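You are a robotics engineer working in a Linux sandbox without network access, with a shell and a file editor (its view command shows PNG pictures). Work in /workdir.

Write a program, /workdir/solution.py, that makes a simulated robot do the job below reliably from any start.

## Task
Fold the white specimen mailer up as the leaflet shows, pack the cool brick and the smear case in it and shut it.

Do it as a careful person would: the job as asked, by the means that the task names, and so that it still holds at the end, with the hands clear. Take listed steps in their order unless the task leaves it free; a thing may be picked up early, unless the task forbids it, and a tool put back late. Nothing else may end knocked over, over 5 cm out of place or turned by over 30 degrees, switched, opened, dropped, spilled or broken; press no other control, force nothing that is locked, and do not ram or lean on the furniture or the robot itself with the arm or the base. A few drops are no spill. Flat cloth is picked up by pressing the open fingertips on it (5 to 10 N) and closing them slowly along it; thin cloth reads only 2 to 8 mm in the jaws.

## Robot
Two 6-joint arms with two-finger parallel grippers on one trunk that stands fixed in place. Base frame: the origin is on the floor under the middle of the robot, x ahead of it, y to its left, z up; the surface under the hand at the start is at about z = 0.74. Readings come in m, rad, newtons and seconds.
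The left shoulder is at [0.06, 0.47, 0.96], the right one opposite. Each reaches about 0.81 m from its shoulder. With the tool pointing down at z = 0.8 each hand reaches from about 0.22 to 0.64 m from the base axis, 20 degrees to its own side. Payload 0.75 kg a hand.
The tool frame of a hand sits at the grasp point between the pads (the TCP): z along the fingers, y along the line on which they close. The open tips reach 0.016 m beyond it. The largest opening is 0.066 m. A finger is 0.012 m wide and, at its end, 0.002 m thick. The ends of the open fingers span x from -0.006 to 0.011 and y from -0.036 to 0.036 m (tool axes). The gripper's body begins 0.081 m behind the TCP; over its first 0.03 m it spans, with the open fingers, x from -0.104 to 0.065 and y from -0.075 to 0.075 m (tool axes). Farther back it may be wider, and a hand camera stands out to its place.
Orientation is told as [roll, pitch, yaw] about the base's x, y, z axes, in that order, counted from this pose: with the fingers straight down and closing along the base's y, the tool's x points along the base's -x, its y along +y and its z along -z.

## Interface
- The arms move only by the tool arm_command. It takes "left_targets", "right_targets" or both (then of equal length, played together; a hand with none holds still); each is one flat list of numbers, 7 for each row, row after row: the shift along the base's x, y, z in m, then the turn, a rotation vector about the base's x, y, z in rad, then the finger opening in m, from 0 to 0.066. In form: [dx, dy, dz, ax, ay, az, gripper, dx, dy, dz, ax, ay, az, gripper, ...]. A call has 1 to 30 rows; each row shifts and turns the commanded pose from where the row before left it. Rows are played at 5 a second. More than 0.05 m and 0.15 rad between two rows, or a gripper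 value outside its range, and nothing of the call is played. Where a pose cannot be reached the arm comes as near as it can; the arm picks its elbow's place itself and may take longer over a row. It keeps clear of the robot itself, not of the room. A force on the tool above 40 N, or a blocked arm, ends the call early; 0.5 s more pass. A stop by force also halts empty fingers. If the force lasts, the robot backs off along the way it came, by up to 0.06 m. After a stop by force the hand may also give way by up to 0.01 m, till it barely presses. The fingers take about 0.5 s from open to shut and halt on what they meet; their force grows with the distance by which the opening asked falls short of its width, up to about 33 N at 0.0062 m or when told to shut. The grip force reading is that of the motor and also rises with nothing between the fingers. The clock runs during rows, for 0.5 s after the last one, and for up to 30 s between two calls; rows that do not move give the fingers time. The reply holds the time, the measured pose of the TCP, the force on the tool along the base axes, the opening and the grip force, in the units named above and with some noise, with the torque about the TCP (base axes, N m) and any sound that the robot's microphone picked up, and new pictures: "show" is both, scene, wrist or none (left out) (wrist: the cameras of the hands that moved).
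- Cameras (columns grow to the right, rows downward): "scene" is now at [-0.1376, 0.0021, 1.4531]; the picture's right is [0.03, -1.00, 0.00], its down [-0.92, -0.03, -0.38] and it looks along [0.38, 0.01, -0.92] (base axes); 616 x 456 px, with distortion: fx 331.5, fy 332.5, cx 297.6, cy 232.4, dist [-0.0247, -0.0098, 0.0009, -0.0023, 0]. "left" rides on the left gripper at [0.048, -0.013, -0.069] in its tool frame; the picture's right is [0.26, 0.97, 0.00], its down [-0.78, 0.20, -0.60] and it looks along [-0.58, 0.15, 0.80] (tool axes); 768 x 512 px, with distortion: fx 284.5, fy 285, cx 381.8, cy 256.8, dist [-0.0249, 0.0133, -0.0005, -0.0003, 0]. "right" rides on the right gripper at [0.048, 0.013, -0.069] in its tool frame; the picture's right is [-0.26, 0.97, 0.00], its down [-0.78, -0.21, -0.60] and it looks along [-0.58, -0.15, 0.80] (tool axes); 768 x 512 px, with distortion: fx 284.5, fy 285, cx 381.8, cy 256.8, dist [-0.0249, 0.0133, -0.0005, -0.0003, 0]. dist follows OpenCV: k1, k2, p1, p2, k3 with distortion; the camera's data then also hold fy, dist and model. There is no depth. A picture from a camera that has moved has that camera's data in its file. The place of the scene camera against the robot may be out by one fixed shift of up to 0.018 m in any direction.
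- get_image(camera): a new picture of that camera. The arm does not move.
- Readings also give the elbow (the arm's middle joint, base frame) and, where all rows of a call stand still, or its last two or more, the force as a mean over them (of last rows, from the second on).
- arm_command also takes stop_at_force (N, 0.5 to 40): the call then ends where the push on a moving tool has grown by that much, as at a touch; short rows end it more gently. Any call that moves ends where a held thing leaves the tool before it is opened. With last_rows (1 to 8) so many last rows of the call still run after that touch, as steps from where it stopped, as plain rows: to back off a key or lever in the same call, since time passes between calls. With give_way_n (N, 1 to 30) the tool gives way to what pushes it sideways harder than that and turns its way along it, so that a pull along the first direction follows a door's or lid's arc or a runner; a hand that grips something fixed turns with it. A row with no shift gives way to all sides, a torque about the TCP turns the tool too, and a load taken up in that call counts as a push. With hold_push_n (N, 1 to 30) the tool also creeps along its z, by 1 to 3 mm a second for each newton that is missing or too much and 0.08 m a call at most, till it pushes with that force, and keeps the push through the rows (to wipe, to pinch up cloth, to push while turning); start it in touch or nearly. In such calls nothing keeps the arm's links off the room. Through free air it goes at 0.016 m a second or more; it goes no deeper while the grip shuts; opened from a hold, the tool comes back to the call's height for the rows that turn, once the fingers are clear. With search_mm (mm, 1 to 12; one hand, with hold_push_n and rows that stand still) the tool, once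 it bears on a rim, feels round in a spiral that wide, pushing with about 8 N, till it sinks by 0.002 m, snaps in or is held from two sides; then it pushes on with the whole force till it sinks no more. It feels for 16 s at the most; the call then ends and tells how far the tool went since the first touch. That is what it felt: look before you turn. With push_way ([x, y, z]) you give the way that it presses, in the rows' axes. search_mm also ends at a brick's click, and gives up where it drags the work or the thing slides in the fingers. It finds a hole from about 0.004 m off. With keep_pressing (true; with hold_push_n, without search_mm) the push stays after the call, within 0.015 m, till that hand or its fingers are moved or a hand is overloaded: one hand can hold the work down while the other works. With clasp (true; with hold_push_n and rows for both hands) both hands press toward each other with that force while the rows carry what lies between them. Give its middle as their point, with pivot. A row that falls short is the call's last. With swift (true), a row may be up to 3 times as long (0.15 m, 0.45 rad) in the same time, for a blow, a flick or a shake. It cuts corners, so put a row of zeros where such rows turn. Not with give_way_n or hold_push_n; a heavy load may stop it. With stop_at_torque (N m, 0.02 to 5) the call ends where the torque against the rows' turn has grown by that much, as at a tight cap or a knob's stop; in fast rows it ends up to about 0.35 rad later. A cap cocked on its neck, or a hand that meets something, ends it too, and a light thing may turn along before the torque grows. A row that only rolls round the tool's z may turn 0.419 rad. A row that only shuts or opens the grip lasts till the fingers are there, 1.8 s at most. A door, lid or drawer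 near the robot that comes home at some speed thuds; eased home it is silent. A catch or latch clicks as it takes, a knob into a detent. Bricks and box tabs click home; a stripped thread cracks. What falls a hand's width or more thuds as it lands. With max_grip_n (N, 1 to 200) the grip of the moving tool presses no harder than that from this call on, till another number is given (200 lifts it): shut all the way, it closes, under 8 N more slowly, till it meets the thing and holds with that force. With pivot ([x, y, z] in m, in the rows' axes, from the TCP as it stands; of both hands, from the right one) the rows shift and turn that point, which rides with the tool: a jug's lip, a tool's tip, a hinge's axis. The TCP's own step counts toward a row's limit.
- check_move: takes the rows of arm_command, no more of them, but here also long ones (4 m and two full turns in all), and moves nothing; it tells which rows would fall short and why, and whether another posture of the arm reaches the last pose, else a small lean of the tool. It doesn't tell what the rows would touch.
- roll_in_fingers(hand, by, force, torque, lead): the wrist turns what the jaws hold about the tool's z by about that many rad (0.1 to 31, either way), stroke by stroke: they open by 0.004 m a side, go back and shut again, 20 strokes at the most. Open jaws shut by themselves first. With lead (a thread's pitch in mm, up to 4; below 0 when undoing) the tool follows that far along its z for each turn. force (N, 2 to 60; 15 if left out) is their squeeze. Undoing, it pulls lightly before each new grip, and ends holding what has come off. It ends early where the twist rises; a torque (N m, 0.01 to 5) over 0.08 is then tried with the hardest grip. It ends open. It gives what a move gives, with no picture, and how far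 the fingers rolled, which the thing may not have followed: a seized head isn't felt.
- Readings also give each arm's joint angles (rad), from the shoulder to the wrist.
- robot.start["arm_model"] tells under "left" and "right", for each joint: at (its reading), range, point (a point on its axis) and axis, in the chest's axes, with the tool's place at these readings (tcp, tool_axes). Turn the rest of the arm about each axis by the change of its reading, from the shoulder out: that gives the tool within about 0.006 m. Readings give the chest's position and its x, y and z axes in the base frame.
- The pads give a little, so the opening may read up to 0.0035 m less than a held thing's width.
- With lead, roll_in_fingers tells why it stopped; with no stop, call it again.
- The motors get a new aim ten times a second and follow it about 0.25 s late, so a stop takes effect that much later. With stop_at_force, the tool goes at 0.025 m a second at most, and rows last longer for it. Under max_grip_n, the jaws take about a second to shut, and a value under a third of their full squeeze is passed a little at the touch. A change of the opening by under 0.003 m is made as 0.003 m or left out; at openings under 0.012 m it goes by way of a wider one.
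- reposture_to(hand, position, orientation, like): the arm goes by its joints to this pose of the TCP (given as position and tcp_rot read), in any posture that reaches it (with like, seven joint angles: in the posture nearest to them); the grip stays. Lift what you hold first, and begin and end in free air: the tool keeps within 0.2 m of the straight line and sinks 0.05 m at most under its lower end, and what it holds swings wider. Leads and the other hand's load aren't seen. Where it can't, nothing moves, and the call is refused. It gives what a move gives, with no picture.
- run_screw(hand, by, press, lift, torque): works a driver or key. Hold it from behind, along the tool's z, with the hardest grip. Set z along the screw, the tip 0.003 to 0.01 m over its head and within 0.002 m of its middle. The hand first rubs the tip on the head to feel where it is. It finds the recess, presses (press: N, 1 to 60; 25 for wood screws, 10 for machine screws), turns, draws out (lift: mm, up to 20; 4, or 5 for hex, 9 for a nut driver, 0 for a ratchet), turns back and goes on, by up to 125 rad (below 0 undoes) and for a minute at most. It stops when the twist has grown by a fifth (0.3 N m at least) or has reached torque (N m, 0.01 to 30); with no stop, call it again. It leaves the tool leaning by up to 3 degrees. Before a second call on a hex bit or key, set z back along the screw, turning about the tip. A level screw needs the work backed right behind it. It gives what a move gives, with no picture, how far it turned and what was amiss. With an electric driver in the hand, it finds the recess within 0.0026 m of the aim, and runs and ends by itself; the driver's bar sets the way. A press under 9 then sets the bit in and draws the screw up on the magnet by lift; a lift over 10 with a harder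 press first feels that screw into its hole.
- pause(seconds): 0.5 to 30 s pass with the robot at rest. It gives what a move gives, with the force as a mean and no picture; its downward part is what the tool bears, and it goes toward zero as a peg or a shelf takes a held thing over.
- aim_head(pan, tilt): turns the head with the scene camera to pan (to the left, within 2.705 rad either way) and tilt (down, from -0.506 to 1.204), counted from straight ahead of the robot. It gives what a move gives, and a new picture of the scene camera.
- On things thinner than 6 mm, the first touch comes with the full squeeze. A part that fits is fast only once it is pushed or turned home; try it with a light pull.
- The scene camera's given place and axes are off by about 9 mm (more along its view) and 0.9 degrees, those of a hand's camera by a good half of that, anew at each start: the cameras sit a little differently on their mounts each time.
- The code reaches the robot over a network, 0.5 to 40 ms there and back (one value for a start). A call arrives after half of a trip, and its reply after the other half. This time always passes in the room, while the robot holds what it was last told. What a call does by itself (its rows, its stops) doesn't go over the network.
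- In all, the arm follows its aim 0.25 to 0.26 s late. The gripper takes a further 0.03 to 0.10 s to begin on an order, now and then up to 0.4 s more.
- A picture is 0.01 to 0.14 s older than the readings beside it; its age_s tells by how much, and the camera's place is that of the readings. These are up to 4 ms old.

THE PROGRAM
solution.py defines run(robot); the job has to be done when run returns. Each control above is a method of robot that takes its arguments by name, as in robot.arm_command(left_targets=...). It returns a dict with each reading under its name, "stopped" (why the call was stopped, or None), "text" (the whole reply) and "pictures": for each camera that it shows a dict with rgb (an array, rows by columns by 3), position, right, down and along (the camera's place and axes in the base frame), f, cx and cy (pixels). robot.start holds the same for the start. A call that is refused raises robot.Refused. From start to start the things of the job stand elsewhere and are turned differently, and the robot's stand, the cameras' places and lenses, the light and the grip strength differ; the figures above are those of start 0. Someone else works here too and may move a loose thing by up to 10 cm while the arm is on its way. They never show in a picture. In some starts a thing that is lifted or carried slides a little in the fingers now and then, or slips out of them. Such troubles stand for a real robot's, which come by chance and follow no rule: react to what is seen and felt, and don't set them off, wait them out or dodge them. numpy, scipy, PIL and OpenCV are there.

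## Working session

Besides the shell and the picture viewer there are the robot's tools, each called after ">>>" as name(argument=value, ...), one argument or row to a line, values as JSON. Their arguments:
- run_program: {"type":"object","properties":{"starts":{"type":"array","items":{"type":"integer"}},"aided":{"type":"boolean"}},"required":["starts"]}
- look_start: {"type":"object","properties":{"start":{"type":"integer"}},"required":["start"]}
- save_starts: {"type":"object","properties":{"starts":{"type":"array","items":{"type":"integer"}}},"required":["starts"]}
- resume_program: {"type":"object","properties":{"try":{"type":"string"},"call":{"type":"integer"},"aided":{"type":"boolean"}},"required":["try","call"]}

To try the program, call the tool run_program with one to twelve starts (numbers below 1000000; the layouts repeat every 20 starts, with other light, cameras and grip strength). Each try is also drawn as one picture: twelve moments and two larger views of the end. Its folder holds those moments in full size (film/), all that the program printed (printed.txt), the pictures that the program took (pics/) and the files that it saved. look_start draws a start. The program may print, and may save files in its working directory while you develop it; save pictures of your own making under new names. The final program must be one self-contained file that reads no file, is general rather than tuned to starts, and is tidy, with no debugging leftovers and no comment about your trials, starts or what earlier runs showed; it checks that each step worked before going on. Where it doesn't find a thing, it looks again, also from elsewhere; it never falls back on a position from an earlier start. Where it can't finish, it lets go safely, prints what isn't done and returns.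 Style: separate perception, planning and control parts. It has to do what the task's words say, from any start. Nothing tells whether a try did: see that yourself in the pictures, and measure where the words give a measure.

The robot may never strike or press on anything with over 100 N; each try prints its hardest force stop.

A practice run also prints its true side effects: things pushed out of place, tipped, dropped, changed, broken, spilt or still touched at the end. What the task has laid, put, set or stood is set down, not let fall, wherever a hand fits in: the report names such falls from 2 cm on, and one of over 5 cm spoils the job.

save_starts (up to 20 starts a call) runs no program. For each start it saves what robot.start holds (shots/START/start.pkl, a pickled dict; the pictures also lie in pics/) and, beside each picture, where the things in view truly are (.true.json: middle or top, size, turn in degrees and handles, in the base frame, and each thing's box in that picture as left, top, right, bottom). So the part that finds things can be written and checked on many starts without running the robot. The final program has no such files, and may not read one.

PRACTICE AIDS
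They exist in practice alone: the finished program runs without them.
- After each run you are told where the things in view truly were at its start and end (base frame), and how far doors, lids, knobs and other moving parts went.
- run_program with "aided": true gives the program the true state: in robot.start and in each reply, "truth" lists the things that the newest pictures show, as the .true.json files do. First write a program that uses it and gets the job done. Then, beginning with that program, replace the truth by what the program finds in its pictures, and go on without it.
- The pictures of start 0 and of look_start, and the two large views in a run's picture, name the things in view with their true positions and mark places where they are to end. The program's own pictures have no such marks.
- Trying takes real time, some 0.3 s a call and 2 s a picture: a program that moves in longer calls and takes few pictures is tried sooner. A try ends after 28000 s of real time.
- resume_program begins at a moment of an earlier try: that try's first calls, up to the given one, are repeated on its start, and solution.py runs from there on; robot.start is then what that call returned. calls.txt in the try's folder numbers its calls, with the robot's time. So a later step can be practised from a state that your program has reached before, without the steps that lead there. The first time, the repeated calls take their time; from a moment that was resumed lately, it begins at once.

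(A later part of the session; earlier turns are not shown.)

```bash
cd /workdir && cat src/e_job.py src/g_job.py
```

```text
# ======================================================================================
# Basic skills
# ======================================================================================

class Workbench:
    """The rig together with what is known of the things on the table: looking, and the basic moves."""

    def __init__(self, rig):
        self.rig = rig
        self.mailer = None                               # as last seen, and as the moves since should have left it
        self.last_seen = dict.fromkeys(CREASES, 0.0)     # its creases when it was last measured
        self.certainty = 0.0                             # the share of its edges that were then found
        self.last_glimpse = Pose()                       # its pose when the scene camera last saw it alone
        self.items = [Item("cool brick", "blue", mm(100, 52, 16)), Item("smear case", "red", mm(84, 40, 16))]

    @property
    def angles(self):
        return self.mailer.angles

    # ---- looking ----

    def find_blank(self):
        """The scene camera's view of the flat blank, and roughly where that lies."""
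        middle = table_pose(0.35, 0, 0)
        for pan, tilt in ((0.0, 0.95), (0.35, 1.05), (-0.35, 1.05)):
            self.rig.take(self.rig.robot.aim_head(pan=pan, tilt=tilt))
            self.wait(0.5)
            view = self.rig.look("scene")
            _, du, dv, turn, _ = match_blank(view, middle, 0.3, np.radians(np.arange(-60, 61, 4)))
            blank = middle @ table_pose(du, dv, turn, 0)
            sighting = Sighting(view, blank)
            if sighting.good:
                return sighting, blank
        raise Setback("the flat mailer is not to be seen")

    def survey(self):
        """Finds the flat blank and uses it to calibrate the arms and the cameras."""
        rig = self.rig
        self.park()
        first, blank = self.find_blank()
        sightings = [first]
        for hand in HANDS:
            for pose in survey_poses(hand, blank):
                self.move(hand, pose, OPEN)
                self.wait(0.5)
                sightings.append(Sighting(rig.look(hand), blank))
            self.move(hand, parked(hand))
        if Sighting(rig.look("scene"), blank).camera.inverse().gap(first.camera.inverse())[0] > 6 * MM:
            raise Setback("the mailer was moved")
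        sightings = [sighting for sighting in sightings if sighting.good]
        blank, strains = rig.calibration.solve(sightings, blank)
        for arm in rig.arms.values():
            arm.restart()
        agreeing = [sighting.view.camera for sighting, strain in zip(sightings, strains) if strain < 3]
        self.note("strains", strains.round(1))
        if min(agreeing.count(hand) for hand in HANDS) < 4:
            raise Setback("the pictures of the mailer do not agree")
        self.mailer = Mailer(blank)

    def measure(self, *creases):
        """Updates the mailer's pose and the given creases from the scene camera and the hands that stand back."""
        cameras = [hand for hand in HANDS
                   if self.rig.tool(hand).near(self.mailer.pose @ watching(hand), 0.08, 0.5) and not self.load(hand)]
        views = [self.rig.look(camera) for camera in ("scene", *cameras)]
        mailer, self.certainty = track_mailer(views, shape_guesses(self.mailer, self.last_seen), creases)
        if self.certainty < 0.45:
            raise Setback("the mailer is not to be seen")
        self.mailer, self.last_seen = mailer, dict(mailer.angles)

    def confirm_place(self):
        """Makes sure that nobody has moved the mailer while a hand was on its way."""
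        mailer = locate_mailer(self.rig.look("scene"), self.mailer)
        if mailer is None:
            return
        known, self.last_glimpse = (self.mailer.pose, self.last_glimpse), mailer.pose
        if not any(mailer.pose.near(pose, 5 * MM, 0.05) for pose in known) or not mailer.pose.near(known[0], 15 * MM, 0.15):
            self.mailer = mailer
            raise Setback("the mailer was moved")

    def find(self, item):
        """Searches the table for an item with the scene camera, then with the hands' cameras."""
        self.park()
        for camera, pose in [("scene", None)] + [(hand, pose) for hand in HANDS for pose in lookout_poses(hand)]:
            if pose is not None:
                self.move(OTHER[camera], parked(OTHER[camera]))
                self.move(camera, pose)
            item.pose = locate_item(self.rig.look(camera), item, np.array([0.38, 0, TABLE_Z]), (0.16, 0.6))
            if item.pose is not None:
                return
        raise Setback(f"the {item.name} is not to be seen")

    # ---- moving through free air ----

    def room(self, hand, but=None):
        things = [thing for thing in [self.mailer, *self.items] if thing not in (None, but) and thing.pose is not None]
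        points = np.vstack([np.zeros((0, 3))] + [thing.points() for thing in things])
        other = OTHER[hand]
        return Room(hand, points, self.rig.joints(other), self.rig.arms[other].width, self.load(hand))

    def move(self, hand, pose, opening=None):
        """Takes a hand to a pose, round everything that is in the way."""
        arm = self.rig.arms[hand]
        opening = arm.grip if opening is None else opening
        end = inverse(hand, pose)
        if end is None or joint_margin(end) < 0.04:
            raise Setback(f"the {hand} hand cannot reach {np.round(pose.p, 3)}")
        self.rig.swing(hand, plan_transit(self.room(hand), self.rig.joints(hand), end, max(opening, arm.width)), opening)

    def move_both(self, poses):
        """Opens the hands and takes them to their poses, first the one that has reached farther across."""
        for hand in sorted(poses, key=lambda hand: SIDE[hand] * (self.rig.tool(hand) @ mm(0, 0, -100) - poses[hand].p)[1]):
            if not self.rig.tool(hand).near(poses[hand], 0.02, 0.15):
                self.move(hand, poses[hand], None if self.load(hand) else OPEN)

    def stand_back(self, *hands):
        self.move_both({hand: self.mailer.pose @ watching(hand) for hand in hands})

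    def park(self):
        self.move_both({hand: parked(hand) for hand in HANDS})

    def slide(self, hand, *shifts):
        """Shifts a hand in straight lines, each shift counted from where it is now."""
        start = self.rig.goal(hand)
        self.rig.follow({hand: [start.shifted(shift) for shift in shifts]}, step=12 * MM, free=True)

    def draw_back(self, hand, distance):
        self.slide(hand, -distance * self.rig.goal(hand).R[:, 2])

    def withdraw(self):
        """After a setback: lets go of the card and takes the hands out of the work, the higher one first."""
        rig = self.rig
        for hand in sorted(HANDS, key=lambda hand: -rig.tool(hand).p[2]):
            arm = rig.arms[hand]
            arm.restart()
            if self.room(hand).gap(rig.joints(hand), arm.width) < 15 * MM:
                with suppress(Setback):
                    if arm.grip < arm.width - MM and not self.load(hand):
                        rig.grip({hand: arm.width + 0.015}, max_grip_n=200)
                    back = -rig.goal(hand).R[:, 2] + (0, 0, 0.2)
                    self.slide(hand, 0.01 * back, 0.065 * back)

    def wait(self, seconds):
        self.rig.take(self.rig.robot.pause(seconds=seconds))

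    # ---- touching ----

    def lead(self, hand, poses, step_mm, pushes=None, openings=None, free=False):
        """Leads one hand through poses given in the mailer's frame, as are the pushes."""
        frame = self.mailer.pose
        self.rig.follow({hand: [frame @ pose for pose in poses]}, None if openings is None else {hand: openings},
                        step_mm * MM, free, None if pushes is None else {hand: np.array(pushes) @ frame.R.T})

    def trail(self, hand):
        """How far a hand's fingertips are from where they were sent."""
        return self.rig.tool(hand) @ TIP - self.rig.goal(hand) @ TIP

    def relax(self, hand):
        self.rig.follow({hand: [self.rig.tool(hand)]})

    def insist(self, hand):
        """Pushes harder till a loaded hand no longer trails sideways, where the arm is soft; gives the push."""
        rig, goal = self.rig, self.rig.goal(hand)
        sideways = unit(np.cross((0, 0, 1), goal.p - shoulder(hand)))
        for _ in range(4):
            trail = self.trail(hand) @ sideways
            if abs(trail) < 1.5 * MM:
                break
            rig.follow({hand: [goal] * 2}, pushes={hand: rig.arms[hand].push - np.clip(200 * trail, -2, 2) * sideways})
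        return self.mailer.pose.R.T @ rig.arms[hand].push

    def land(self, poses, force):
        """Sets fingertips down from just above and presses; gives how far above its pose each hand came to rest."""
        rig, rises = self.rig, dict.fromkeys(poses, 0.0)

        def press(forces):
            rig.follow({hand: [pose.shifted((0, 0, rises[hand] + z)) for z in mm(1.5, 0, 0)] for hand, pose in poses.items()},
                       step=2 * MM, pushes={hand: np.outer((0.2, 0.6, 1), (0, 0, -forces[hand])) for hand in poses})

        rig.follow({hand: [pose.shifted(mm(0, 0, 6))] for hand, pose in poses.items()}, step=6 * MM, free=True)
        probing = {hand: max(force, 3 * MM / rig.arms[hand].softness()) for hand in poses}
        for _ in range(4):
            press(probing)
            rises = {hand: rise + self.trail(hand)[2] for hand, rise in rises.items()}
            if max(abs(self.trail(hand)[2]) for hand in poses) < MM:
                break
        if max(probing.values()) > force + 1:
            press(dict.fromkeys(poses, force))
        for hand in poses:
            rig.arms[hand].holding = True
        self.note("landed", {hand: round(rise / MM, 1) for hand, rise in rises.items()})
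        return rises

    def approach(self, hand, pose, opening):
        """Brings a hand to a pose in the frame of the mailer, which nothing holds yet."""
        self.move(hand, self.mailer.pose @ pose, opening)
        self.confirm_place()

    def hold(self, hand, u, v, R, opening=0.0, force=13):
        """Holds the mailer down at a point of a panel that lies flat."""
        pose = touching(mm(u, v, CARD / MM), R, opening)
        self.approach(hand, pose.shifted(mm(0, 0, 25)), opening)
        self.land({hand: self.mailer.pose @ pose}, force)

    def bear_on_wall(self, hand, u, v, lean):
        """Presses on the top of a finished side wall with the side of a finger."""
        s = SIDE[hand]
        pose = touching(mm(u, v * s, 61.5), attitude(0, lean * s, 0))
        self.approach(hand, pose.shifted(mm(0, 5 * s, 22)), 0.0)
        self.land({hand: self.mailer.pose @ pose}, 11)

    def leave_wall(self, hand):
        self.rig.follow({hand: [self.rig.goal(hand), self.rig.tool(hand).shifted(mm(0, 0, 1))]}, free=True)
        self.draw_back(hand, 0.035)

    def lead_braced(self, hand, poses, step_mm, pushes):
        """Leads a hand that pushes along the table, while the holding hand, soft sideways, leans against that push."""
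        rig, holder, frame = self.rig, OTHER[hand], self.mailer.pose
        pushes, held = np.array(pushes) @ frame.R.T, rig.goal(holder)
        sideways = unit(np.cross((0, 0, 1), held.p - shoulder(holder)))
        braces = -0.45 * np.outer(pushes @ sideways, sideways) + rig.arms[holder].push * (0, 0, 1)
        rig.follow({hand: [frame @ pose for pose in poses], holder: [held]}, step=step_mm * MM,
                   pushes={hand: pushes, holder: braces})

    def lift_off(self, *hands):
        start = {hand: self.rig.tool(hand) for hand in hands}
        self.rig.follow({hand: [self.rig.goal(hand), start[hand].shifted(mm(0, 0, 4)), start[hand].shifted(mm(0, 0, 25))]
                         for hand in hands}, step=10 * MM, free=True)

    def pinch(self, hand):
        """Shuts the jaws on a panel."""
        self.rig.grip({hand: 0.0})
        self.check_pinch(hand)

    def check_pinch(self, hand):
        if self.rig.arms[hand].width < 0.8 * MM:
            raise Setback(f"the {hand} hand does not hold the card")

    def pinch_wall(self, hand):
        """Holds the mailer by a finished side wall; gives the hand's pose in the mailer's frame."""
        pose = placed(mm(-22, SIDE[hand] * 95, 32), attitude(-28, 0, 0))
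        self.approach(hand, pose @ Pose(mm(0, 0, -55)), 0.034)
        self.lead(hand, [pose], 8, free=True)
        self.pinch(hand)
        return pose

    def let_go_wall(self, hand):
        self.relax(hand)
        self.rig.grip({hand: 0.03})
        self.draw_back(hand, 0.055)

    # ---- carrying the items ----

    def load(self, hand):
        """The item that a hand carries, if it is still between the jaws."""
        for item in self.items:
            if item.hand == hand:
                if abs(self.rig.arms[hand].width - item.size[1]) < 7 * MM:
                    return item
                item.hand = None
        return None

    def check_load(self, hand, item):
        if self.load(hand) is not item:
            raise Setback(f"the {item.name} is not in the jaws")

    def pick(self, item):
        """Takes an item from where it lies, unless a hand carries it already."""
        if item.hand and self.load(item.hand):
            return
        if item.pose is None:
            self.find(item)
        rig, hand = self.rig, "left" if item.pose.p[1] > 0 else "right"
        grip = self.reach_over(item, hand)
        grasp = item.pose @ grip
        rig.follow({hand: [grasp.shifted(mm(0, 0, 65)), grasp.shifted(mm(0, 0, 25))]}, step=12 * MM, free=True)
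        rig.follow({hand: [grasp]}, step=4 * MM)
        rig.grip({hand: 0.0}, rows=2, max_grip_n=14)
        item.pose, item.hand, item.grip = None, hand, grip
        self.check_load(hand, item)

    def reach_over(self, item, hand):
        """Brings the open hand over an item, following it if it is found elsewhere; gives the grip to take."""
        for _ in range(7):
            grip = easiest(self.room(hand, but=item), [item.pose], block_grips(hand), OPEN)
            if grip is None:
                self.nudge(item, hand)
            elif self.hover(item, hand, item.pose @ grip, OPEN):
                return grip
        raise Setback(f"the {hand} hand finds no grip on the {item.name}")

    def hover(self, item, hand, pose, opening):
        """Brings a hand above a pose at an item; tells whether the item still lies as it did."""
        expected = item.pose
        self.move(hand, pose.shifted(mm(0, 0, 80) + 0.025 * pose.R[:, 0] * (1, 1, 0)), opening)
        self.look_at(item, hand)
        return item.pose.near(expected, 10 * MM, 0.2)

    def nudge(self, item, hand):
        """Drags an item that lies too cramped for the jaws toward open table, with a fingertip on its top."""
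        touch = easiest(self.room(hand, but=item), [Pose()], fingertip_poses(hand, item), 0.0)
        if touch is None:
            item.pose = None
            raise Setback(f"the {hand} hand cannot get at the {item.name}")
        if not self.hover(item, hand, touch, 0.0):
            return
        way = unit(((0.38, 0.4 * SIDE[hand], 0) - item.pose.p) * (1, 1, 0))
        self.land({hand: touch}, 5)
        self.rig.follow({hand: [self.rig.goal(hand).shifted(0.06 * way)]}, step=5 * MM, pushes={hand: 2 * way - (0, 0, 5)})
        item.pose = item.pose.shifted(0.06 * way)
        self.lift_off(hand)

    def look_at(self, item, camera):
        """Updates the pose of an item from a camera that has it in view."""
        expected, item.pose = item.pose, locate_item(self.rig.look(camera), item, item.pose.p, 0.1)
        if item.pose is None:
            raise Setback(f"the {item.name} is not where it was")
        if item.pose.R[:, 0] @ expected.R[:, 0] < 0:
            item.pose = item.pose @ Pose(R=rot_z(np.pi))

    def set_down(self, item, pose):
        """Lowers a carried item from above `pose` till it rests, lets go of it and looks where it lies."""
        hand = item.hand
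        self.check_load(hand, item)
        self.land({hand: pose @ item.grip}, 3)
        self.check_load(hand, item)
        self.rig.grip({hand: self.rig.arms[hand].width + 7 * MM}, max_grip_n=200)
        item.pose, item.hand = pose, None
        self.slide(hand, mm(0, 0, 30), mm(-8, 0, 80))
        self.look_at(item, hand)


# ======================================================================================
# The job
# ======================================================================================

WALLS = ("front", "back", "lid")
EARS = tuple(f"{side} {wall} ear" for side in HANDS for wall in ("back", "front"))
FOLDING_HALF_WIDTH = 0.31


class Job(Folder):
    """The steps in the leaflet's order; each is attempted till the pictures show that it is done."""

    def note(self, *args):
        pass

    def achieve(self, aim, attempt, done, creases=(), tries=5):
        """`attempt` and `done` are told how many attempts have gone before."""
        for number in range(tries):
            if done(number):
                return
            try:
                attempt(number)
            except Setback as setback:
                print(f"Setback while trying to {aim}: {setback}")
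                self.withdraw()
            if creases:
                self.inspect(*creases)
        if not done(tries):
            raise Unfinished(aim)

    def bend(self, aim, attempt, least, creases):
        """Gets creases to their least angles; each new attempt bends further, and is let off with a little less."""
        self.achieve(aim, lambda number: attempt(3 * min(number, 2)),
                     lambda number: all(self.angles[crease] > angle - max(number - 1, 0) for crease, angle in least.items()),
                     {*least, *creases})

    def prepare(self):
        self.achieve("find the mailer", lambda _: self.survey(), lambda _: self.mailer is not None)
        for item in self.items:
            self.achieve(f"find the {item.name}", lambda _: self.find(item), lambda _: item.pose is not None)
        for item in self.items:
            self.achieve(f"set the {item.name} aside", lambda _: self.set_aside(item),
                         lambda _: item.pose is not None and np.abs(item.points()[:, 1]).min() > FOLDING_HALF_WIDTH, tries=8)

    def walls(self):
        self.achieve("crease the back wall", lambda _: self.crease_back(), lambda _: self.angles["back"] > 28,
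                     ("back", "lid"), tries=10)
        self.bend("crease the front wall", lambda _: self.crease_front(), {"front": 20}, WALLS)
        self.bend("fold the back wall up", self.fold_back, {"back": 82}, WALLS)
        self.bend("fold the front wall up", self.fold_front, {"front": 84}, WALLS + EARS)

    def ears(self):
        for hand in HANDS:
            self.bend(f"fold the {hand} ears in", lambda further: self.fold_ears(hand, further),
                      {f"{hand} back ear": 84, f"{hand} front ear": 84}, WALLS)
        self.bend("stand the walls upright", self.square_walls, {"front": 85, "back": 82}, WALLS)

    def side(self, hand):
        outer, inner = f"{hand} outer", f"{hand} inner"

        def end_is_raised(_):
            return (panel_poses(self.angles)[inner] @ (0, SIDE[hand] * INNER_END, 0))[2] > 7 * MM or self.angles[outer] > 25

        def latched(number):
            return self.is_rolled(hand) and number > (1 if self.has_clicked() else 5)

        self.achieve(f"lift the {hand} flap", lambda _: self.pry_flap(hand), end_is_raised, (outer, inner))
        self.bend(f"raise the {hand} wall", lambda _: self.raise_flap(hand), {outer: 25}, [inner])
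        self.achieve(f"latch the {hand} wall", lambda _: self.close_side(hand), latched, (*WALLS, outer, inner), tries=9)
        self.angles.update(flap_angles(hand, 90, 88, 92))

    def packing(self):
        for item in self.items:
            self.achieve(f"pack the {item.name}", lambda _: self.pack(item), lambda _: self.is_packed(item), WALLS, tries=8)

    def closing(self):
        self.bend("fold the tuck flap", self.fold_tuck, {"tuck": 52}, ["lid"])
        for hand in ("right", "left"):
            self.bend(f"fold the {hand} wing in", lambda further: self.fold_wing(hand, further), {f"{hand} wing": 86}, ["lid"])
        self.achieve("shut the lid", lambda _: self.shut_lid(), lambda _: self.angles["back"] + self.angles["lid"] > 174,
                     (*WALLS, "tuck"))

    def work(self):
        self.prepare()
        self.walls()
        self.ears()
        self.side("right")
        self.side("left")
        self.packing()
        self.closing()

    def clear_hands(self):
        """Puts down what is still carried and takes the hands away from the work."""
        self.withdraw()
        for item in filter(None, map(self.load, HANDS)):
            with suppress(Setback):
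                self.set_aside(item)
        with suppress(Setback):
            self.park()


def run(robot):
    job = Job(Rig(robot))
    try:
        job.work()
        print("The mailer is folded, packed and shut.")
    except Unfinished as aim:
        print(f"Not done: could not {aim}, nor what comes after it.")
    job.clear_hands()
```

```bash
cd /workdir && sed -n 1,290p src/f_fold.py
```

```text
# ======================================================================================
# The folds
# ======================================================================================

PRYING_PLACE = (0.305, 0.02, np.radians(-15))
FOLDING_PLACE = (0.405, 0.0, 0.0)
CLOSING_PLACE = (0.39, 0.0, 0.0)


class Folder(Workbench):
    """One attempt at each fold. Card keeps about 0.6 of a bend, so all creases are bent far beyond square."""

    # ---- moving the mailer ----

    def inspect(self, *creases):
        """Stands back and measures; again if the mailer is found far from where it was thought to be."""
        for _ in range(3):
            expected = self.mailer.pose
            try:
                self.stand_back(*HANDS)
            except Setback:
                self.withdraw()
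                with suppress(Setback):
                    self.park()
                    self.stand_back(*HANDS)
            with suppress(Setback):
                self.measure(*creases)
                if self.mailer.pose.near(expected, 0.04, 0.25):
                    return
        raise Unfinished("keep the mailer in view")

    def bring_to(self, place, distance=9 * MM, angle=0.06):
        goal = table_pose(*place, self.mailer.pose.p[2])
        for _ in range(4):
            if self.mailer.pose.near(goal, distance, angle):
                return
            if self.angles["left outer"] < 10:
                self.drag(goal)
            else:
                self.carry(goal)
            self.inspect()

    def drag(self, goal):
        """Drags the mailer with a fingertip of each hand."""
        start = self.mailer.pose
        spots = {hand: easiest(self.room(hand, but=self.mailer), [start, goal], dragging_poses(hand, self.angles), 0.0)
                 for hand in HANDS}
        if None in spots.values():
            raise Setback("the mailer lies out of reach")
        for hand in HANDS:
            self.move(hand, (start @ spots[hand]).shifted(mm(0, 0, 25)), 0.0)
        self.confirm_place()
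        rises = self.land({hand: start @ spots[hand] for hand in HANDS}, 7)
        spots = {hand: spot.shifted((0, 0, rises[hand])) for hand, spot in spots.items()}
        pulls = {hand: 3 * unit((goal @ spot).p - (start @ spot).p) for hand, spot in spots.items()}
        self.rig.follow({hand: [start.toward(goal, share) @ spots[hand] for share in (0.02, 0.33, 0.66, 1, 1)] for hand in HANDS},
                        step=5 * MM, pushes={hand: [pulls[hand] + (0, 0, -7)] * 4 + [(0, 0, -4)] for hand in HANDS})
        self.mailer.pose = goal
        self.lift_off(*HANDS)

    def carry(self, goal):
        """Slides the mailer by its finished right wall."""
        grip = self.pinch_wall("right")
        self.rig.follow({"right": [self.mailer.pose.toward(goal, share) @ grip for share in (0.5, 1)]}, step=4 * MM)
        self.mailer.pose = goal
        self.let_go_wall("right")

    # ---- front and back walls ----

    def crease_back(self):
        """Gets the lid off the table, then bends the back wall up by the lid's right wing.

        The lid is measured while the base is held down: a slightly creased blank can rock over onto its lid.
        """
        self.bring_to(PRYING_PLACE)
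        self.hold("left", -8, 10, attitude(-5, 22, 90), force=11)
        for _ in range(6):
            self.stand_back("right")
            self.measure("back", "lid")
            if (panel_poses(self.angles)["right wing"] @ mm(170, -136, 0))[2] > 9 * MM:
                break
            self.pry_lid()
        else:
            raise Setback("the lid stays on the table")
        self.scoop_wing()
        self.lead("right", [wing_pinch(back, 6, twist) for back, twist in ((45, 10), (55, 25), (65, 30), (78, 30))], 6)
        self.angles.update(back=40, lid=6)
        self.wait(8)
        self.lead("right", [wing_pinch(60, 6, 10), wing_pinch(45, 6)], 6)
        self.leave_wing()
        self.lift_off("left")

    def pry_lid(self):
        """Buckles the lid up by pushing on the rim of its right wing, so that the wing stays off the table."""
        R, spot, outward = attitude(8, -22, 70), mm(211, -108, 0), rot_z(-0.34)[:, 0]
        corner = lowest_corner(R, OPEN, (1, 0, 0))

        def rim(back):
            return panel_poses({"back": back, "lid": min(0.8 * back, 10 + 0.2 * back)})["lid"] @ spot

        beside = placed(spot + 6 * MM * outward, R, corner)
        self.move("right", self.mailer.pose @ beside.shifted(mm(0, 0, 30)), OPEN)
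        rise = self.land({"right": self.mailer.pose @ beside}, 3)["right"]

        def follow_rim(knots, step, weight=0):
            self.lead_braced("right", [placed(rim(back) + (0, 0, rise), R, corner) for back, _ in knots], step,
                             [force * unit(mm(56.5, -40, 0) - rim(back)) - (0, 0, weight) for back, force in knots])

        follow_rim([(0, 8)] * 2, 2, 3.5)
        follow_rim([(3, 8), (6, 8), (10, 8), (15, 7), (20, 6), (26, 5), (32, 4), (38, 3)], 6)
        self.note("pried")
        self.wait(4)
        follow_rim([(30, 1), (22, 0), (14, 0)], 8)
        self.slide("right", *(mm((0, 0, 0), (22, -8, 0), (25, -45, 0)) @ self.mailer.pose.R.T))
        self.angles.update(back=10, lid=2)

    def scoop_wing(self):
        """Scoops the raised wing up with the lower finger and pinches it."""
        def tip(v, z):
            return placed(mm(178, v, z), attitude(0, -58, 0), mm(3.5, -33, 16.5))

        self.move("right", self.mailer.pose @ tip(-175, 25), OPEN)
        self.lead("right", [tip(-165, 9), tip(-150, 4.5)], 5, free=True)
        self.lead("right", [tip(-123, 4.5)], 5)
        scoop = [(5, 12, 5, 17, 25, 66), (12, 15, 8, 20, 15, 66), (20, 18, 10, 25, 8, 66), (26, 18, 10, 30, 0, 26),
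                 (32, 16, 8, 30, 0, 8)]
        self.lead("right", [wing_pinch(back, lid, 0, wing, 0, depth, ramp, width * MM)
                            for back, lid, wing, depth, ramp, width in scoop], 5, openings=[row[-1] * MM for row in scoop])
        self.pinch("right")

    def reach_wing(self):
        """Brings the open right hand beside the lid's right wing; gives the pose that has the wing between the jaws."""
        back, lid = self.angles["back"], self.angles["lid"]
        around = wing_pinch(back, lid, ramp=np.interp(back + lid, (45, 65), (25, 0)), opening=0.0)
        self.move("right", self.mailer.pose @ around.shifted(mm(0, -55, 0)), 0.06)
        return around

    def pinch_wing(self, around):
        back, lid = self.angles["back"], self.angles["lid"]
        self.lead("right", [around], 8, free=True)
        self.lead("right", [wing_pinch(max(back, 52), lid, opening=0.0)], 6, openings=[0.012])
        self.pinch("right")

    def leave_wing(self):
        self.rig.grip({"right": 0.062})
        self.slide("right", *(mm((0, -45, 0), (-30, -70, 40)) @ self.mailer.pose.R.T))

    def hold_flap(self, harder):
        self.hold("left", 0, 175, attitude(0, 28, 90), OPEN, 17 + harder / 2)

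    def crease_front(self):
        """Holds the front wall on the table and tips the rest of the mailer up, which creases that wall."""
        self.bring_to(FOLDING_PLACE)
        around = self.reach_wing()
        self.hold("left", -78, -20, attitude(-22, 10, -90))
        self.pinch_wing(around)
        self.lead("right", [wing_pinch(44, 6, twist, front=front)
                            for front, twist in ((10, 5), (20, 5), (35, 10), (45, 10), (53, 12), (63, 12))], 8)
        self.note("tipped")
        self.wait(12)
        self.lead("right", [wing_pinch(44, 6, front=front) for front in (55, 45, 35)], 8)
        self.lift_off("left")
        self.angles["front"] = 38
        self.move("left", rpy_pose((0.30, 0.30, 0.98), 0, 0, -1.2))
        self.lead("right", [wing_pinch(back, 6, front=front) for front, back in ((25, 44), (12, 46), (0, 49))], 8)
        self.angles.update(front=32, back=42)
        self.leave_wing()

    def press_home(self, hand, pose, push):
        """Presses till the hand has sunk to the pose, since card gives way slowly, and lets the crease take."""
        for harder in np.arange(1.0, 2.3, 0.12):
            self.lead(hand, [pose], 2, [harder * np.array(push)])
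            self.wait(1.5)
            if self.trail(hand)[2] < 1.5 * MM:
                break
        self.note("home", harder)
        self.lead(hand, [pose], 2, [0.6 * harder * np.array(push)])
        self.wait(8)

    def fold_back(self, further):
        """Presses the back wall far over with the upright lid."""
        self.bring_to(FOLDING_PLACE)
        around = self.reach_wing()
        self.hold_flap(further)
        self.pinch_wing(around)
        self.lead("right", [wing_pinch(*row) for row in ((70, 6, 5), (100, 6, 16), (120, -2, 28))
                            if row[0] > min(self.angles["back"], 110)], 7)
        self.check_pinch("right")
        self.angles.update({"back": 87, "lid": -25, "left back ear": -18, "right back ear": -18})
        knots = [(127, -17, 20, 12), (134, -35, 10, 9), (141, -50, 5, 7)]
        self.lead("right", [wing_pinch(*row[:3]) for row in knots], 3, [(0, 0, -row[3]) for row in knots])
        self.press_home("right", wing_pinch(156 + further / 2, -55, 11 + further / 2), (0, 0, -8))
        self.lead("right", [wing_pinch(*row) for row in ((135, -47), (110, -38))], 8)
        self.leave_wing()
        self.lift_off("left")

    def fold_front(self, further):
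        """Pushes the front wall far over."""
        self.bring_to(FOLDING_PLACE)
        self.hold_flap(further)
        start = self.angles["front"]
        first = front_push(start, -16, 0.056)
        self.move("right", self.mailer.pose @ first.shifted(mm(-8, 0, 25)), 0.056)
        self.lead("right", [first.shifted(mm(-8, 0, 0)), first.shifted(mm(-2, 0, 0))], 6, free=True)
        knots = [(angle, -18, 0.056, 4, angle) for angle in (36, 50, 65, 80, 95) if angle > start]
        knots += [(110, -22, 0.05, 4, 115), (125, -25, 0.04, 5, 135), (138, -28, 0.035, 8, 152)]
        self.lead("right", [front_push(*row[:3]) for row in knots], 5,
                  [force * rot_y(np.radians(way))[:, 2] for *_, force, way in knots], [row[2] for row in knots])
        self.angles.update({"front": 88, "left front ear": -13, "right front ear": -13})
        self.press_home("right", front_push(150 + further, -28, 0.035), (2.6, 0, -9.7))
        self.lead("right", [front_push(*row, 0.035) for row in ((125, -25), (110, -22), (95, -20), (75, -20))], 10)
        self.slide("right", mm(0, 0, 40))
        self.lift_off("left")

    def square_walls(self, further):
        """Nudges the walls upright again: folding the ears in leaves them leaning out."""
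        self.bring_to(FOLDING_PLACE, 13 * MM, 0.08)
        self.hold_flap(further)
        if self.angles["front"] < 87:
            first = front_push(self.angles["front"] - 5, -12, 0.05)
            self.move("right", self.mailer.pose @ first.shifted(mm(-5, 0, 25)), 0.05)
            self.lead("right", [first.shifted(mm(-5, 0, 0))], 6, free=True)
            self.lead("right", [front_push(93 + further, -12, 0.05)], 3, [(1.5, 0, 0)])
            self.lead("right", [first, first.shifted(mm(0, 0, 30))], 8, free=True)
            self.angles["front"] = 89
        if self.angles["back"] < 87:
            lid = self.angles["lid"]
            self.lead("right", [self.reach_wing()], 8, free=True)
            self.lead("right", [wing_pinch(94 + further, lid + 12, opening=0.06)], 4)
            self.lead("right", [wing_pinch(90, lid, opening=0.0)], 8, free=True)
            self.angles["back"] = 88
            self.leave_wing()
        self.lift_off("left")

    # ---- ears ----

    # Where the fingertip touches an ear, and rows of: the ear's angle, the hand's lean toward u and outward, its yaw.
    EAR_SWEEPS = {
        "back": ((78, 139), [(-38, 12, 54, 90), (-10, 3, 48, 90), (25, -6, 42, 90), (50, -14, 26, 85), (75, -24, 12, 80),
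                             (100, -31, 5, 85), (130, -33, 3, 90), (156, -33, 3, 90)]),
        "front": ((-80, 140), [(-38, 2, 45, 90), (30, 0, 45, 90), (70, 0, 38, 90), (100, 0, 22, 90), (130, 0, 8, 90),
                               (159, 0, 3, 90)]),
    }

    def fold_ears(self, hand, further):
        self.bring_to(FOLDING_PLACE)
        other, s = OTHER[hand], -SIDE[hand]
        self.hold(other, 0, 120 * s, attitude(0, 28 * s, 90 * s), OPEN, 16)
        for wall in ("back", "front"):
            if self.angles[f"{hand} {wall} ear"] < 85:
                self.fold_ear(hand, wall, further)
        self.lift_off(other)

    def fold_ear(self, hand, wall, further):
        """Sweeps an ear far in with a fingertip."""
        s, ear = SIDE[hand], f"{hand} {wall} ear"
        (u, v), knots = self.EAR_SWEEPS[wall]

        def touch(angle, lean_u, lean_v, yaw):
            return against({**self.angles, wall: 87, ear: angle}, ear, (u, s * v), attitude(lean_u, s * lean_v, -s * yaw))

        deepest, *last = knots[-1]
        path = [touch(*row) for row in between(knots, 3)[:-1] if row[0] > self.angles[ear] - 36]
        self.move(hand, self.mailer.pose @ path[0] @ Pose(mm(0, 0, -40)), 0.0)
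        self.lead(hand, path[:1], 8, free=True)
        self.lead(hand, path[1:] + [touch(deepest + further, *last)], 5)
        self.angles[ear] = 90
        self.wait(10)
        self.lead(hand, [touch(135, *last), touch(110, *last), touch(110, *last) @ Pose(mm(0, 0, -50))], 10, free=True)

    # ---- side walls ----

    def hold_base(self, hand):
        self.bring_to(FOLDING_PLACE, 13 * MM, 0.08)
        s = SIDE[hand]
        self.hold(hand, -16, 37 * s, attitude(0, 19 * s, 90 * s))

    def pry_flap(self, hand):
        """Buckles a side flap up by pushing on its end, so that the end stays off the table."""
        s, inner = SIDE[hand], f"{hand} inner"
        out, R = np.array([0, s, 0.0]), attitude(0, 18 * s, 0)

        def rim(outer, rest):
            return under_edge(flap_angles(hand, outer, rest / 2, rest / 2), inner, (0, s * 220.4), R, 0.04, out)

        def push(outer, rest):
            return 7 * unit(s * mm(0, 98, 0) - rim(outer, rest) @ lowest_corner(R, 0.04, out))
```

```bash
cd /workdir && sed -n 290,545p src/f_fold.py
```

```text
        self.hold_base(OTHER[hand])
        beside = self.mailer.pose @ rim(0, 0).shifted(7 * MM * out)
        self.move(hand, beside.shifted(mm(0, 0, 20)), 0.04)
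        level = (0, 0, self.land({hand: beside}, 3)[hand])
        self.lead_braced(hand, [rim(0, 0).shifted(level)] * 3, 2, [(0, -7 * s, -2)])
        arc = ((2, 3), (4, 9), (6, 16), (5, 24), (3, 32), (1, 40), (0, 48))
        self.lead_braced(hand, [rim(*row).shifted(level) for row in arc], 3, [push(*row) for row in arc])
        self.angles.update(flap_angles(hand, 0, 8, 10))
        self.wait(3)
        self.note("pried")
        self.lead_braced(hand, [rim(*arc[-1])] * 2, 6, [(0, 0, 0)])
        self.slide(hand, self.mailer.pose.R @ (0.03 * out))
        self.lift_off(OTHER[hand])

    def raise_flap(self, hand):
        """Slips a finger under the flap's end and lifts the outer wall up against the ears."""
        s, inner = SIDE[hand], f"{hand} inner"
        out, R = np.array([0, s, 0.0]), attitude(0, 42 * s, 0)

        def tip(v, z):
            return placed(mm(0, s * v, z), R, lowest_corner(R, 0.04, out))

        def touch(*angles):
            return against(flap_angles(hand, *angles), inner, (-5, s * 208), R, 0.04, out)

        self.hold_base(OTHER[hand])
        self.move(hand, self.mailer.pose @ tip(240, 25), 0.04)
        self.lead(hand, [tip(231, 9), tip(228, 4)], 4, free=True)
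        self.lead(hand, [tip(205, 4)], 3, [-2 * out])
        self.lead(hand, [touch(*row) for row in ((5, 18, 6), (20, 20, 8), (40, 21, 9), (55, 21, 9), (70, 21, 9), (85, 21, 9),
                                                 (90, 26, 12), (90, 36, 15))], 7)
        self.angles.update(flap_angles(hand, 48, 14, 16))
        self.wait(5)
        self.lead(hand, [touch(*row) for row in ((85, 24, 7), (60, 22, 5), (35, 18, 3))], 12, free=True)
        self.draw_back(hand, 0.03)
        self.lift_off(OTHER[hand])

    def is_rolled(self, hand):
        return self.angles[f"{hand} outer"] > 82 and self.angles[f"{hand} inner"] > 85

    def close_side(self, hand):
        """Rolls a side flap in; once it is in, latches it."""
        if self.is_rolled(hand):
            return self.latch_flap(hand)
        if min(self.angles["front"], self.angles["back"]) < 81:
            return self.square_walls(0)
        self.hold_base(OTHER[hand])
        self.rig.sounds.clear()
        self.roll_flap(hand)
        self.hook_flap(hand)

    def roll_flap(self, hand):
        """Rolls the inner wall over and down with one finger while the other backs the outer wall."""
        s, outer, inner = SIDE[hand], f"{hand} outer", f"{hand} inner"
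        inward = np.array([0, -s, 0.0])

        def touch(*row):
            R = attitude(-18, s * row[3], 0)
            return against(flap_angles(hand, *row[:3]), inner, (-12, s * 208), R, 0.056, inward)

        def astride(v, z, outside, lean=0):
            R, opening = attitude(-18, s * lean, 0), (outside - v) * MM / np.cos(np.radians(lean))
            return placed(mm(-12, s * v, z), R, lowest_corner(R, opening, inward)), opening

        if self.angles[inner] < 40:
            path = [touch(*row) for row in ((35, 18, 3, 15), (60, 24, 8, 15), (88, 25, 9, 15), (90, 38, 15, 15),
                                            (90, 55, 15, 15), (90, 70, 15, 15))]
            self.move(hand, self.mailer.pose @ path[0].shifted(mm(0, 0, 25)), 0.056)
            self.lead(hand, path[:1], 8, free=True)
            self.lead(hand, path[1:], 6)
            self.note("level")
        else:
            pose, opening = astride(50, 64, 101, 18)
            pose = panel_poses({outer: 90})[outer].inverse() @ pose
            walls = [panel_poses({outer: angle})[outer] for angle in np.linspace(min(self.angles[outer], 80) - 8, 90, 5)]
            self.move(hand, self.mailer.pose @ walls[0] @ pose @ Pose(mm(0, 0, -45)), opening)
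            self.lead(hand, [walls[0] @ pose], 6)
            self.note("astride")
            self.lead(hand, [wall @ pose for wall in walls], 4, [0.6 * k * wall.R[:, 2] for k, wall in enumerate(walls)])
            self.note("upright")
        knots = [(48, 63, 100.6, 15, 1), (79, 62, 101, 22, 5), (79, 52, 101, 15, 12), (78, 38, 101, 5, 7),
                 (77, 22, 101, 0, 4), (76, 14, 101, 0, 2), (87, 12, 100, 0, 0)]
        poses, openings = zip(*[astride(*row[:4]) for row in knots])
        self.lead(hand, poses, 2, [(0, 0, -row[4]) for row in knots], openings)
        self.angles.update(flap_angles(hand, 90, 81, 99))
        self.note("down")

    def has_clicked(self):
        return self.rig.sounds.count("click") >= 2

    def hook_flap(self, hand):
        """Grips the double wall and rocks the hand inward, which shears the inner wall's tabs down into their slots."""
        self.lead(hand, [wall_grip(hand, 33)], 6, openings=[0.016], free=True)
        self.rig.grip({hand: 0.0}, max_grip_n=20)
        self.note("gripped")
        self.lift_off(OTHER[hand])
        self.stand_back(OTHER[hand])
        for _ in range(4):
            self.rig.grip({hand: 0.0}, max_grip_n=30)
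            self.lead(hand, [wall_grip(hand, 33, rock) for rock in (0, 12, 24)], 2, [(0, 0, -10)])
            self.note("rocked")
            self.relax(hand)
            if self.has_clicked():
                break
            self.rig.grip({hand: self.rig.arms[hand].width + 5 * MM})
            self.lead(hand, [wall_grip(hand, 33)], 4, openings=[0.014], free=True)
        self.rig.grip({hand: 0.03}, max_grip_n=200)
        self.lead(hand, [wall_grip(hand, 45), wall_grip(hand, 85)], 10, openings=[0.036], free=True)

    def latch_flap(self, hand):
        """Presses on the inner wall's top till both tabs have clicked."""
        self.bear_on_wall(hand, 0, 80, 62)
        for force in (15, 19, 23, 27):
            self.note("pressed")
            if force < 20 or not self.has_clicked():
                self.rig.follow({hand: [self.rig.goal(hand)] * 2}, pushes={hand: (0, 0, -force)})
        self.leave_wall(hand)

    # ---- packing ----

    def set_aside(self, item):
        """Moves an item out of the room that the folding needs."""
        self.pick(item)
        hand = item.hand
        others = [other.pose.p for other in self.items if other.pose is not None]
        spots = [table_pose(x, 0.44 * SIDE[hand], turn, self.mailer.pose.p[2])
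                 for x in (0.36, 0.30, 0.44, 0.50) for turn in np.radians(np.arange(0, 360, 30))]
        spot = max((spot for spot in spots if all(np.linalg.norm(spot.p - p) > 0.11 for p in others)),
                   key=lambda spot: min(0.4, *(ease(hand, (spot @ item.grip).shifted((0, 0, z))) for z in (0, 0.08)))
                   - 0.02 * (spot @ item.grip).gap(self.rig.tool(hand))[1] - abs(spot.p[0] - 0.36))
        self.slide(hand, mm(0, 0, 35))
        self.move(hand, (spot @ item.grip).shifted(mm(0, 0, 30)))
        self.set_down(item, spot)

    def pack(self, item):
        """Lays an item in the middle of the mailer, on what is in there already, with its length from side to side."""
        self.pick(item)
        hand = item.hand
        self.slide(hand, mm(0, 0, 85))
        self.check_load(hand, item)
        self.stand_back(OTHER[hand])
        self.measure()
        u, v, level = -MM, 0.0, CARD
        for below in filter(self.is_packed, self.items):
            u, v = np.clip((self.mailer.pose.inverse() @ below.pose.p)[:2], mm(-7, -20), mm(5, 20))
            level += below.size[2]
        spot = max((table_pose(u, v, turn, level) for turn in (-np.pi / 2, np.pi / 2)),
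                   key=lambda spot: -SIDE[hand] * (spot @ item.grip).R[1, 2])
        tool = spot @ item.grip
        self.approach(hand, tool.shifted(mm(-8, 0, 85)), None)
        self.check_load(hand, item)
        self.lead(hand, [tool.shifted(mm(-4, 0, 45)), tool.shifted(mm(0, 0, 18))], 8, free=True)
        self.set_down(item, self.mailer.pose @ spot)

    def is_packed(self, item):
        return item.pose is not None and (np.abs(self.mailer.pose.inverse() @ item.pose.p)[:2] < mm(42, 62)).all()

    # ---- the lid ----

    def turn_flap(self, hand, name, grip, deepest, rest):
        """Pinches a flap of the lid with the hand at `grip` (in the flat blank) and turns it about its crease."""
        def pinch(angle):
            return panel_poses({**self.angles, name: angle})[name] @ grip

        start, away = max(self.angles[name], 22), Pose(mm(0, 0, -55))
        self.move(hand, self.mailer.pose @ pinch(start) @ away, 0.06)
        self.lead(hand, [pinch(start)], 8, free=True)
        self.pinch(hand)
        self.lead(hand, [pinch(angle) for angle in np.linspace(start, deepest, 9)[1:]], 8)
        self.angles[name] = rest
        self.wait(6)
        self.lead(hand, [pinch(angle) for angle in np.linspace(deepest, rest, 4)[1:]], 10)
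        self.rig.grip({hand: 0.03})
        self.lead(hand, [pinch(rest) @ away], 10, free=True)

    def hold_wall(self, hand):
        self.bring_to(CLOSING_PLACE, 11 * MM)
        self.lead(hand, [self.pinch_wall(hand)], 2, [(0, 0, -8)])

    def fold_tuck(self, further):
        self.hold_wall("left")
        grip = placed(mm(243, -50, 1.4), rot_z(np.radians(24)) @ attitude(0, -90, 180))
        self.turn_flap("right", "tuck", grip, 115 + further, 66)
        self.let_go_wall("left")

    def fold_wing(self, hand, further):
        """Turns a wing in, then squeezes it far over toward the lid."""
        s, wing = SIDE[hand], f"{hand} wing"
        self.hold_wall(OTHER[hand])
        R = attitude(0, 90 * s, 0)
        if self.angles[wing] < 50:
            self.turn_flap(hand, wing, placed(mm(162, s * 111, 1.4), rot_z(np.radians(-35 * s)) @ R), 104, 58)
        lid = panel_poses(self.angles)["lid"]

        def pad(v, z, opening):
            return lid @ placed(mm(178, s * v, z), R, TIP + (0, np.sign(R[2, 1]) * opening * MM / 2, 0))

        def go(knots, step, free=False):
            self.lead(hand, [pad(*row) for row in knots], step, openings=[row[2] * MM for row in knots], free=free)

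        squeezed = 2 + 49.4 * np.sin(np.radians(157 + further))
        self.move(hand, self.mailer.pose @ pad(150, 26, 60), 0.06)
        go([(125, 26, 60)], 8, True)
        go([(105, 28, 60), (92, 34, 60), (78, 36, 56), (50, 33, 45), (36, 31, 38)], 5)
        go([(36, squeezed, squeezed)], 3)
        self.angles[wing] = 91
        self.wait(6)
        go([(36, 45, 48), (45, 61, 66), (45, 61, 66), (150, 61, 66)], 8, True)
        self.let_go_wall(OTHER[hand])

    def shut_lid(self):
        """Pulls the lid down with one finger while the other turns the tuck flap in behind the front wall."""
        def hand_attitude(lid, tilt):
            return rot_y(np.radians(-tilt)) @ attitude(0, np.interp(lid, (0, 50), (35, 6)), -90)

        def pull(lid, tilt, opening=OPEN):
            return against({**self.angles, "lid": lid}, "lid", (212, 0), hand_attitude(lid, tilt), opening, (1, 0, 0))

        def astride(lid, tuck, depth):
            poses = panel_poses({**self.angles, "lid": lid, "tuck": tuck})
            behind, before = poses["lid"] @ mm(210, 0, 0), poses["tuck"] @ mm(TUCK_U / MM + depth, 0, 0)
            across = behind - before
            R, opening = hand_attitude(lid, np.degrees(np.arctan2(across[2], across[0]))), np.linalg.norm(across)
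            return placed(before, R, lowest_corner(R, opening, (-1, 0, 0))), opening

        self.bring_to(CLOSING_PLACE, 11 * MM)
        self.bear_on_wall("right", -5, 90.5, 75)
        start = self.angles["lid"]
        first = pull(start - 10, 0)
        self.move("left", self.mailer.pose @ first @ Pose(mm(0, 0, -70)), OPEN)
        self.lead("left", [first], 8, free=True)
        self.angles["back"] = 89
        if start < 68:
            arc = [lid for lid in (0, 15, 30, 45) if lid > start] + [54]
            self.lead("left", [pull(lid, 0) for lid in arc], 6, [-2.3 * rot_y(np.radians(-lid))[:, 0] for lid in arc])
            self.angles["lid"] = 40
            self.note("pulled")
            poses, openings = zip(*[astride(54, *row) for row in ((66, 34), (85, 36), (100, 36), (116, 36))])
            self.lead("left", poses, 4, [(-1, 0, -2), (1, 0, -3), (1.5, 0, -3), (1.8, 0, -3)], openings)
            self.note("turned")
            push = self.insist("left")
            self.note("insisted", push)
            poses, openings = zip(*[astride(*row) for row in ((62, 114, 33), (70, 104, 27), (76, 94, 20))])
            self.lead("left", poses, 3, [push * (0.7, 0.7, 1), (0.5, 0, -2.5), (0, 0, -2)], openings)
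            self.note("entered")
        self.lead("left", [pull(78, 20, 0.06), pull(82, 10, 0.06)], 5, [(0, 0, -1.5)], [0.06])
        push = self.insist("left") * (1, 1, 0)
        self.note("low", push)
        self.angles.update(lid=90, tuck=88)
        self.lead("left", [pull(91, 5, 0.06)] * 2, 4, [push - (0, 0, 4), push - (0, 0, 10)])
        self.leave_wall("right")
        self.wait(3)
        self.lift_off("left")
```

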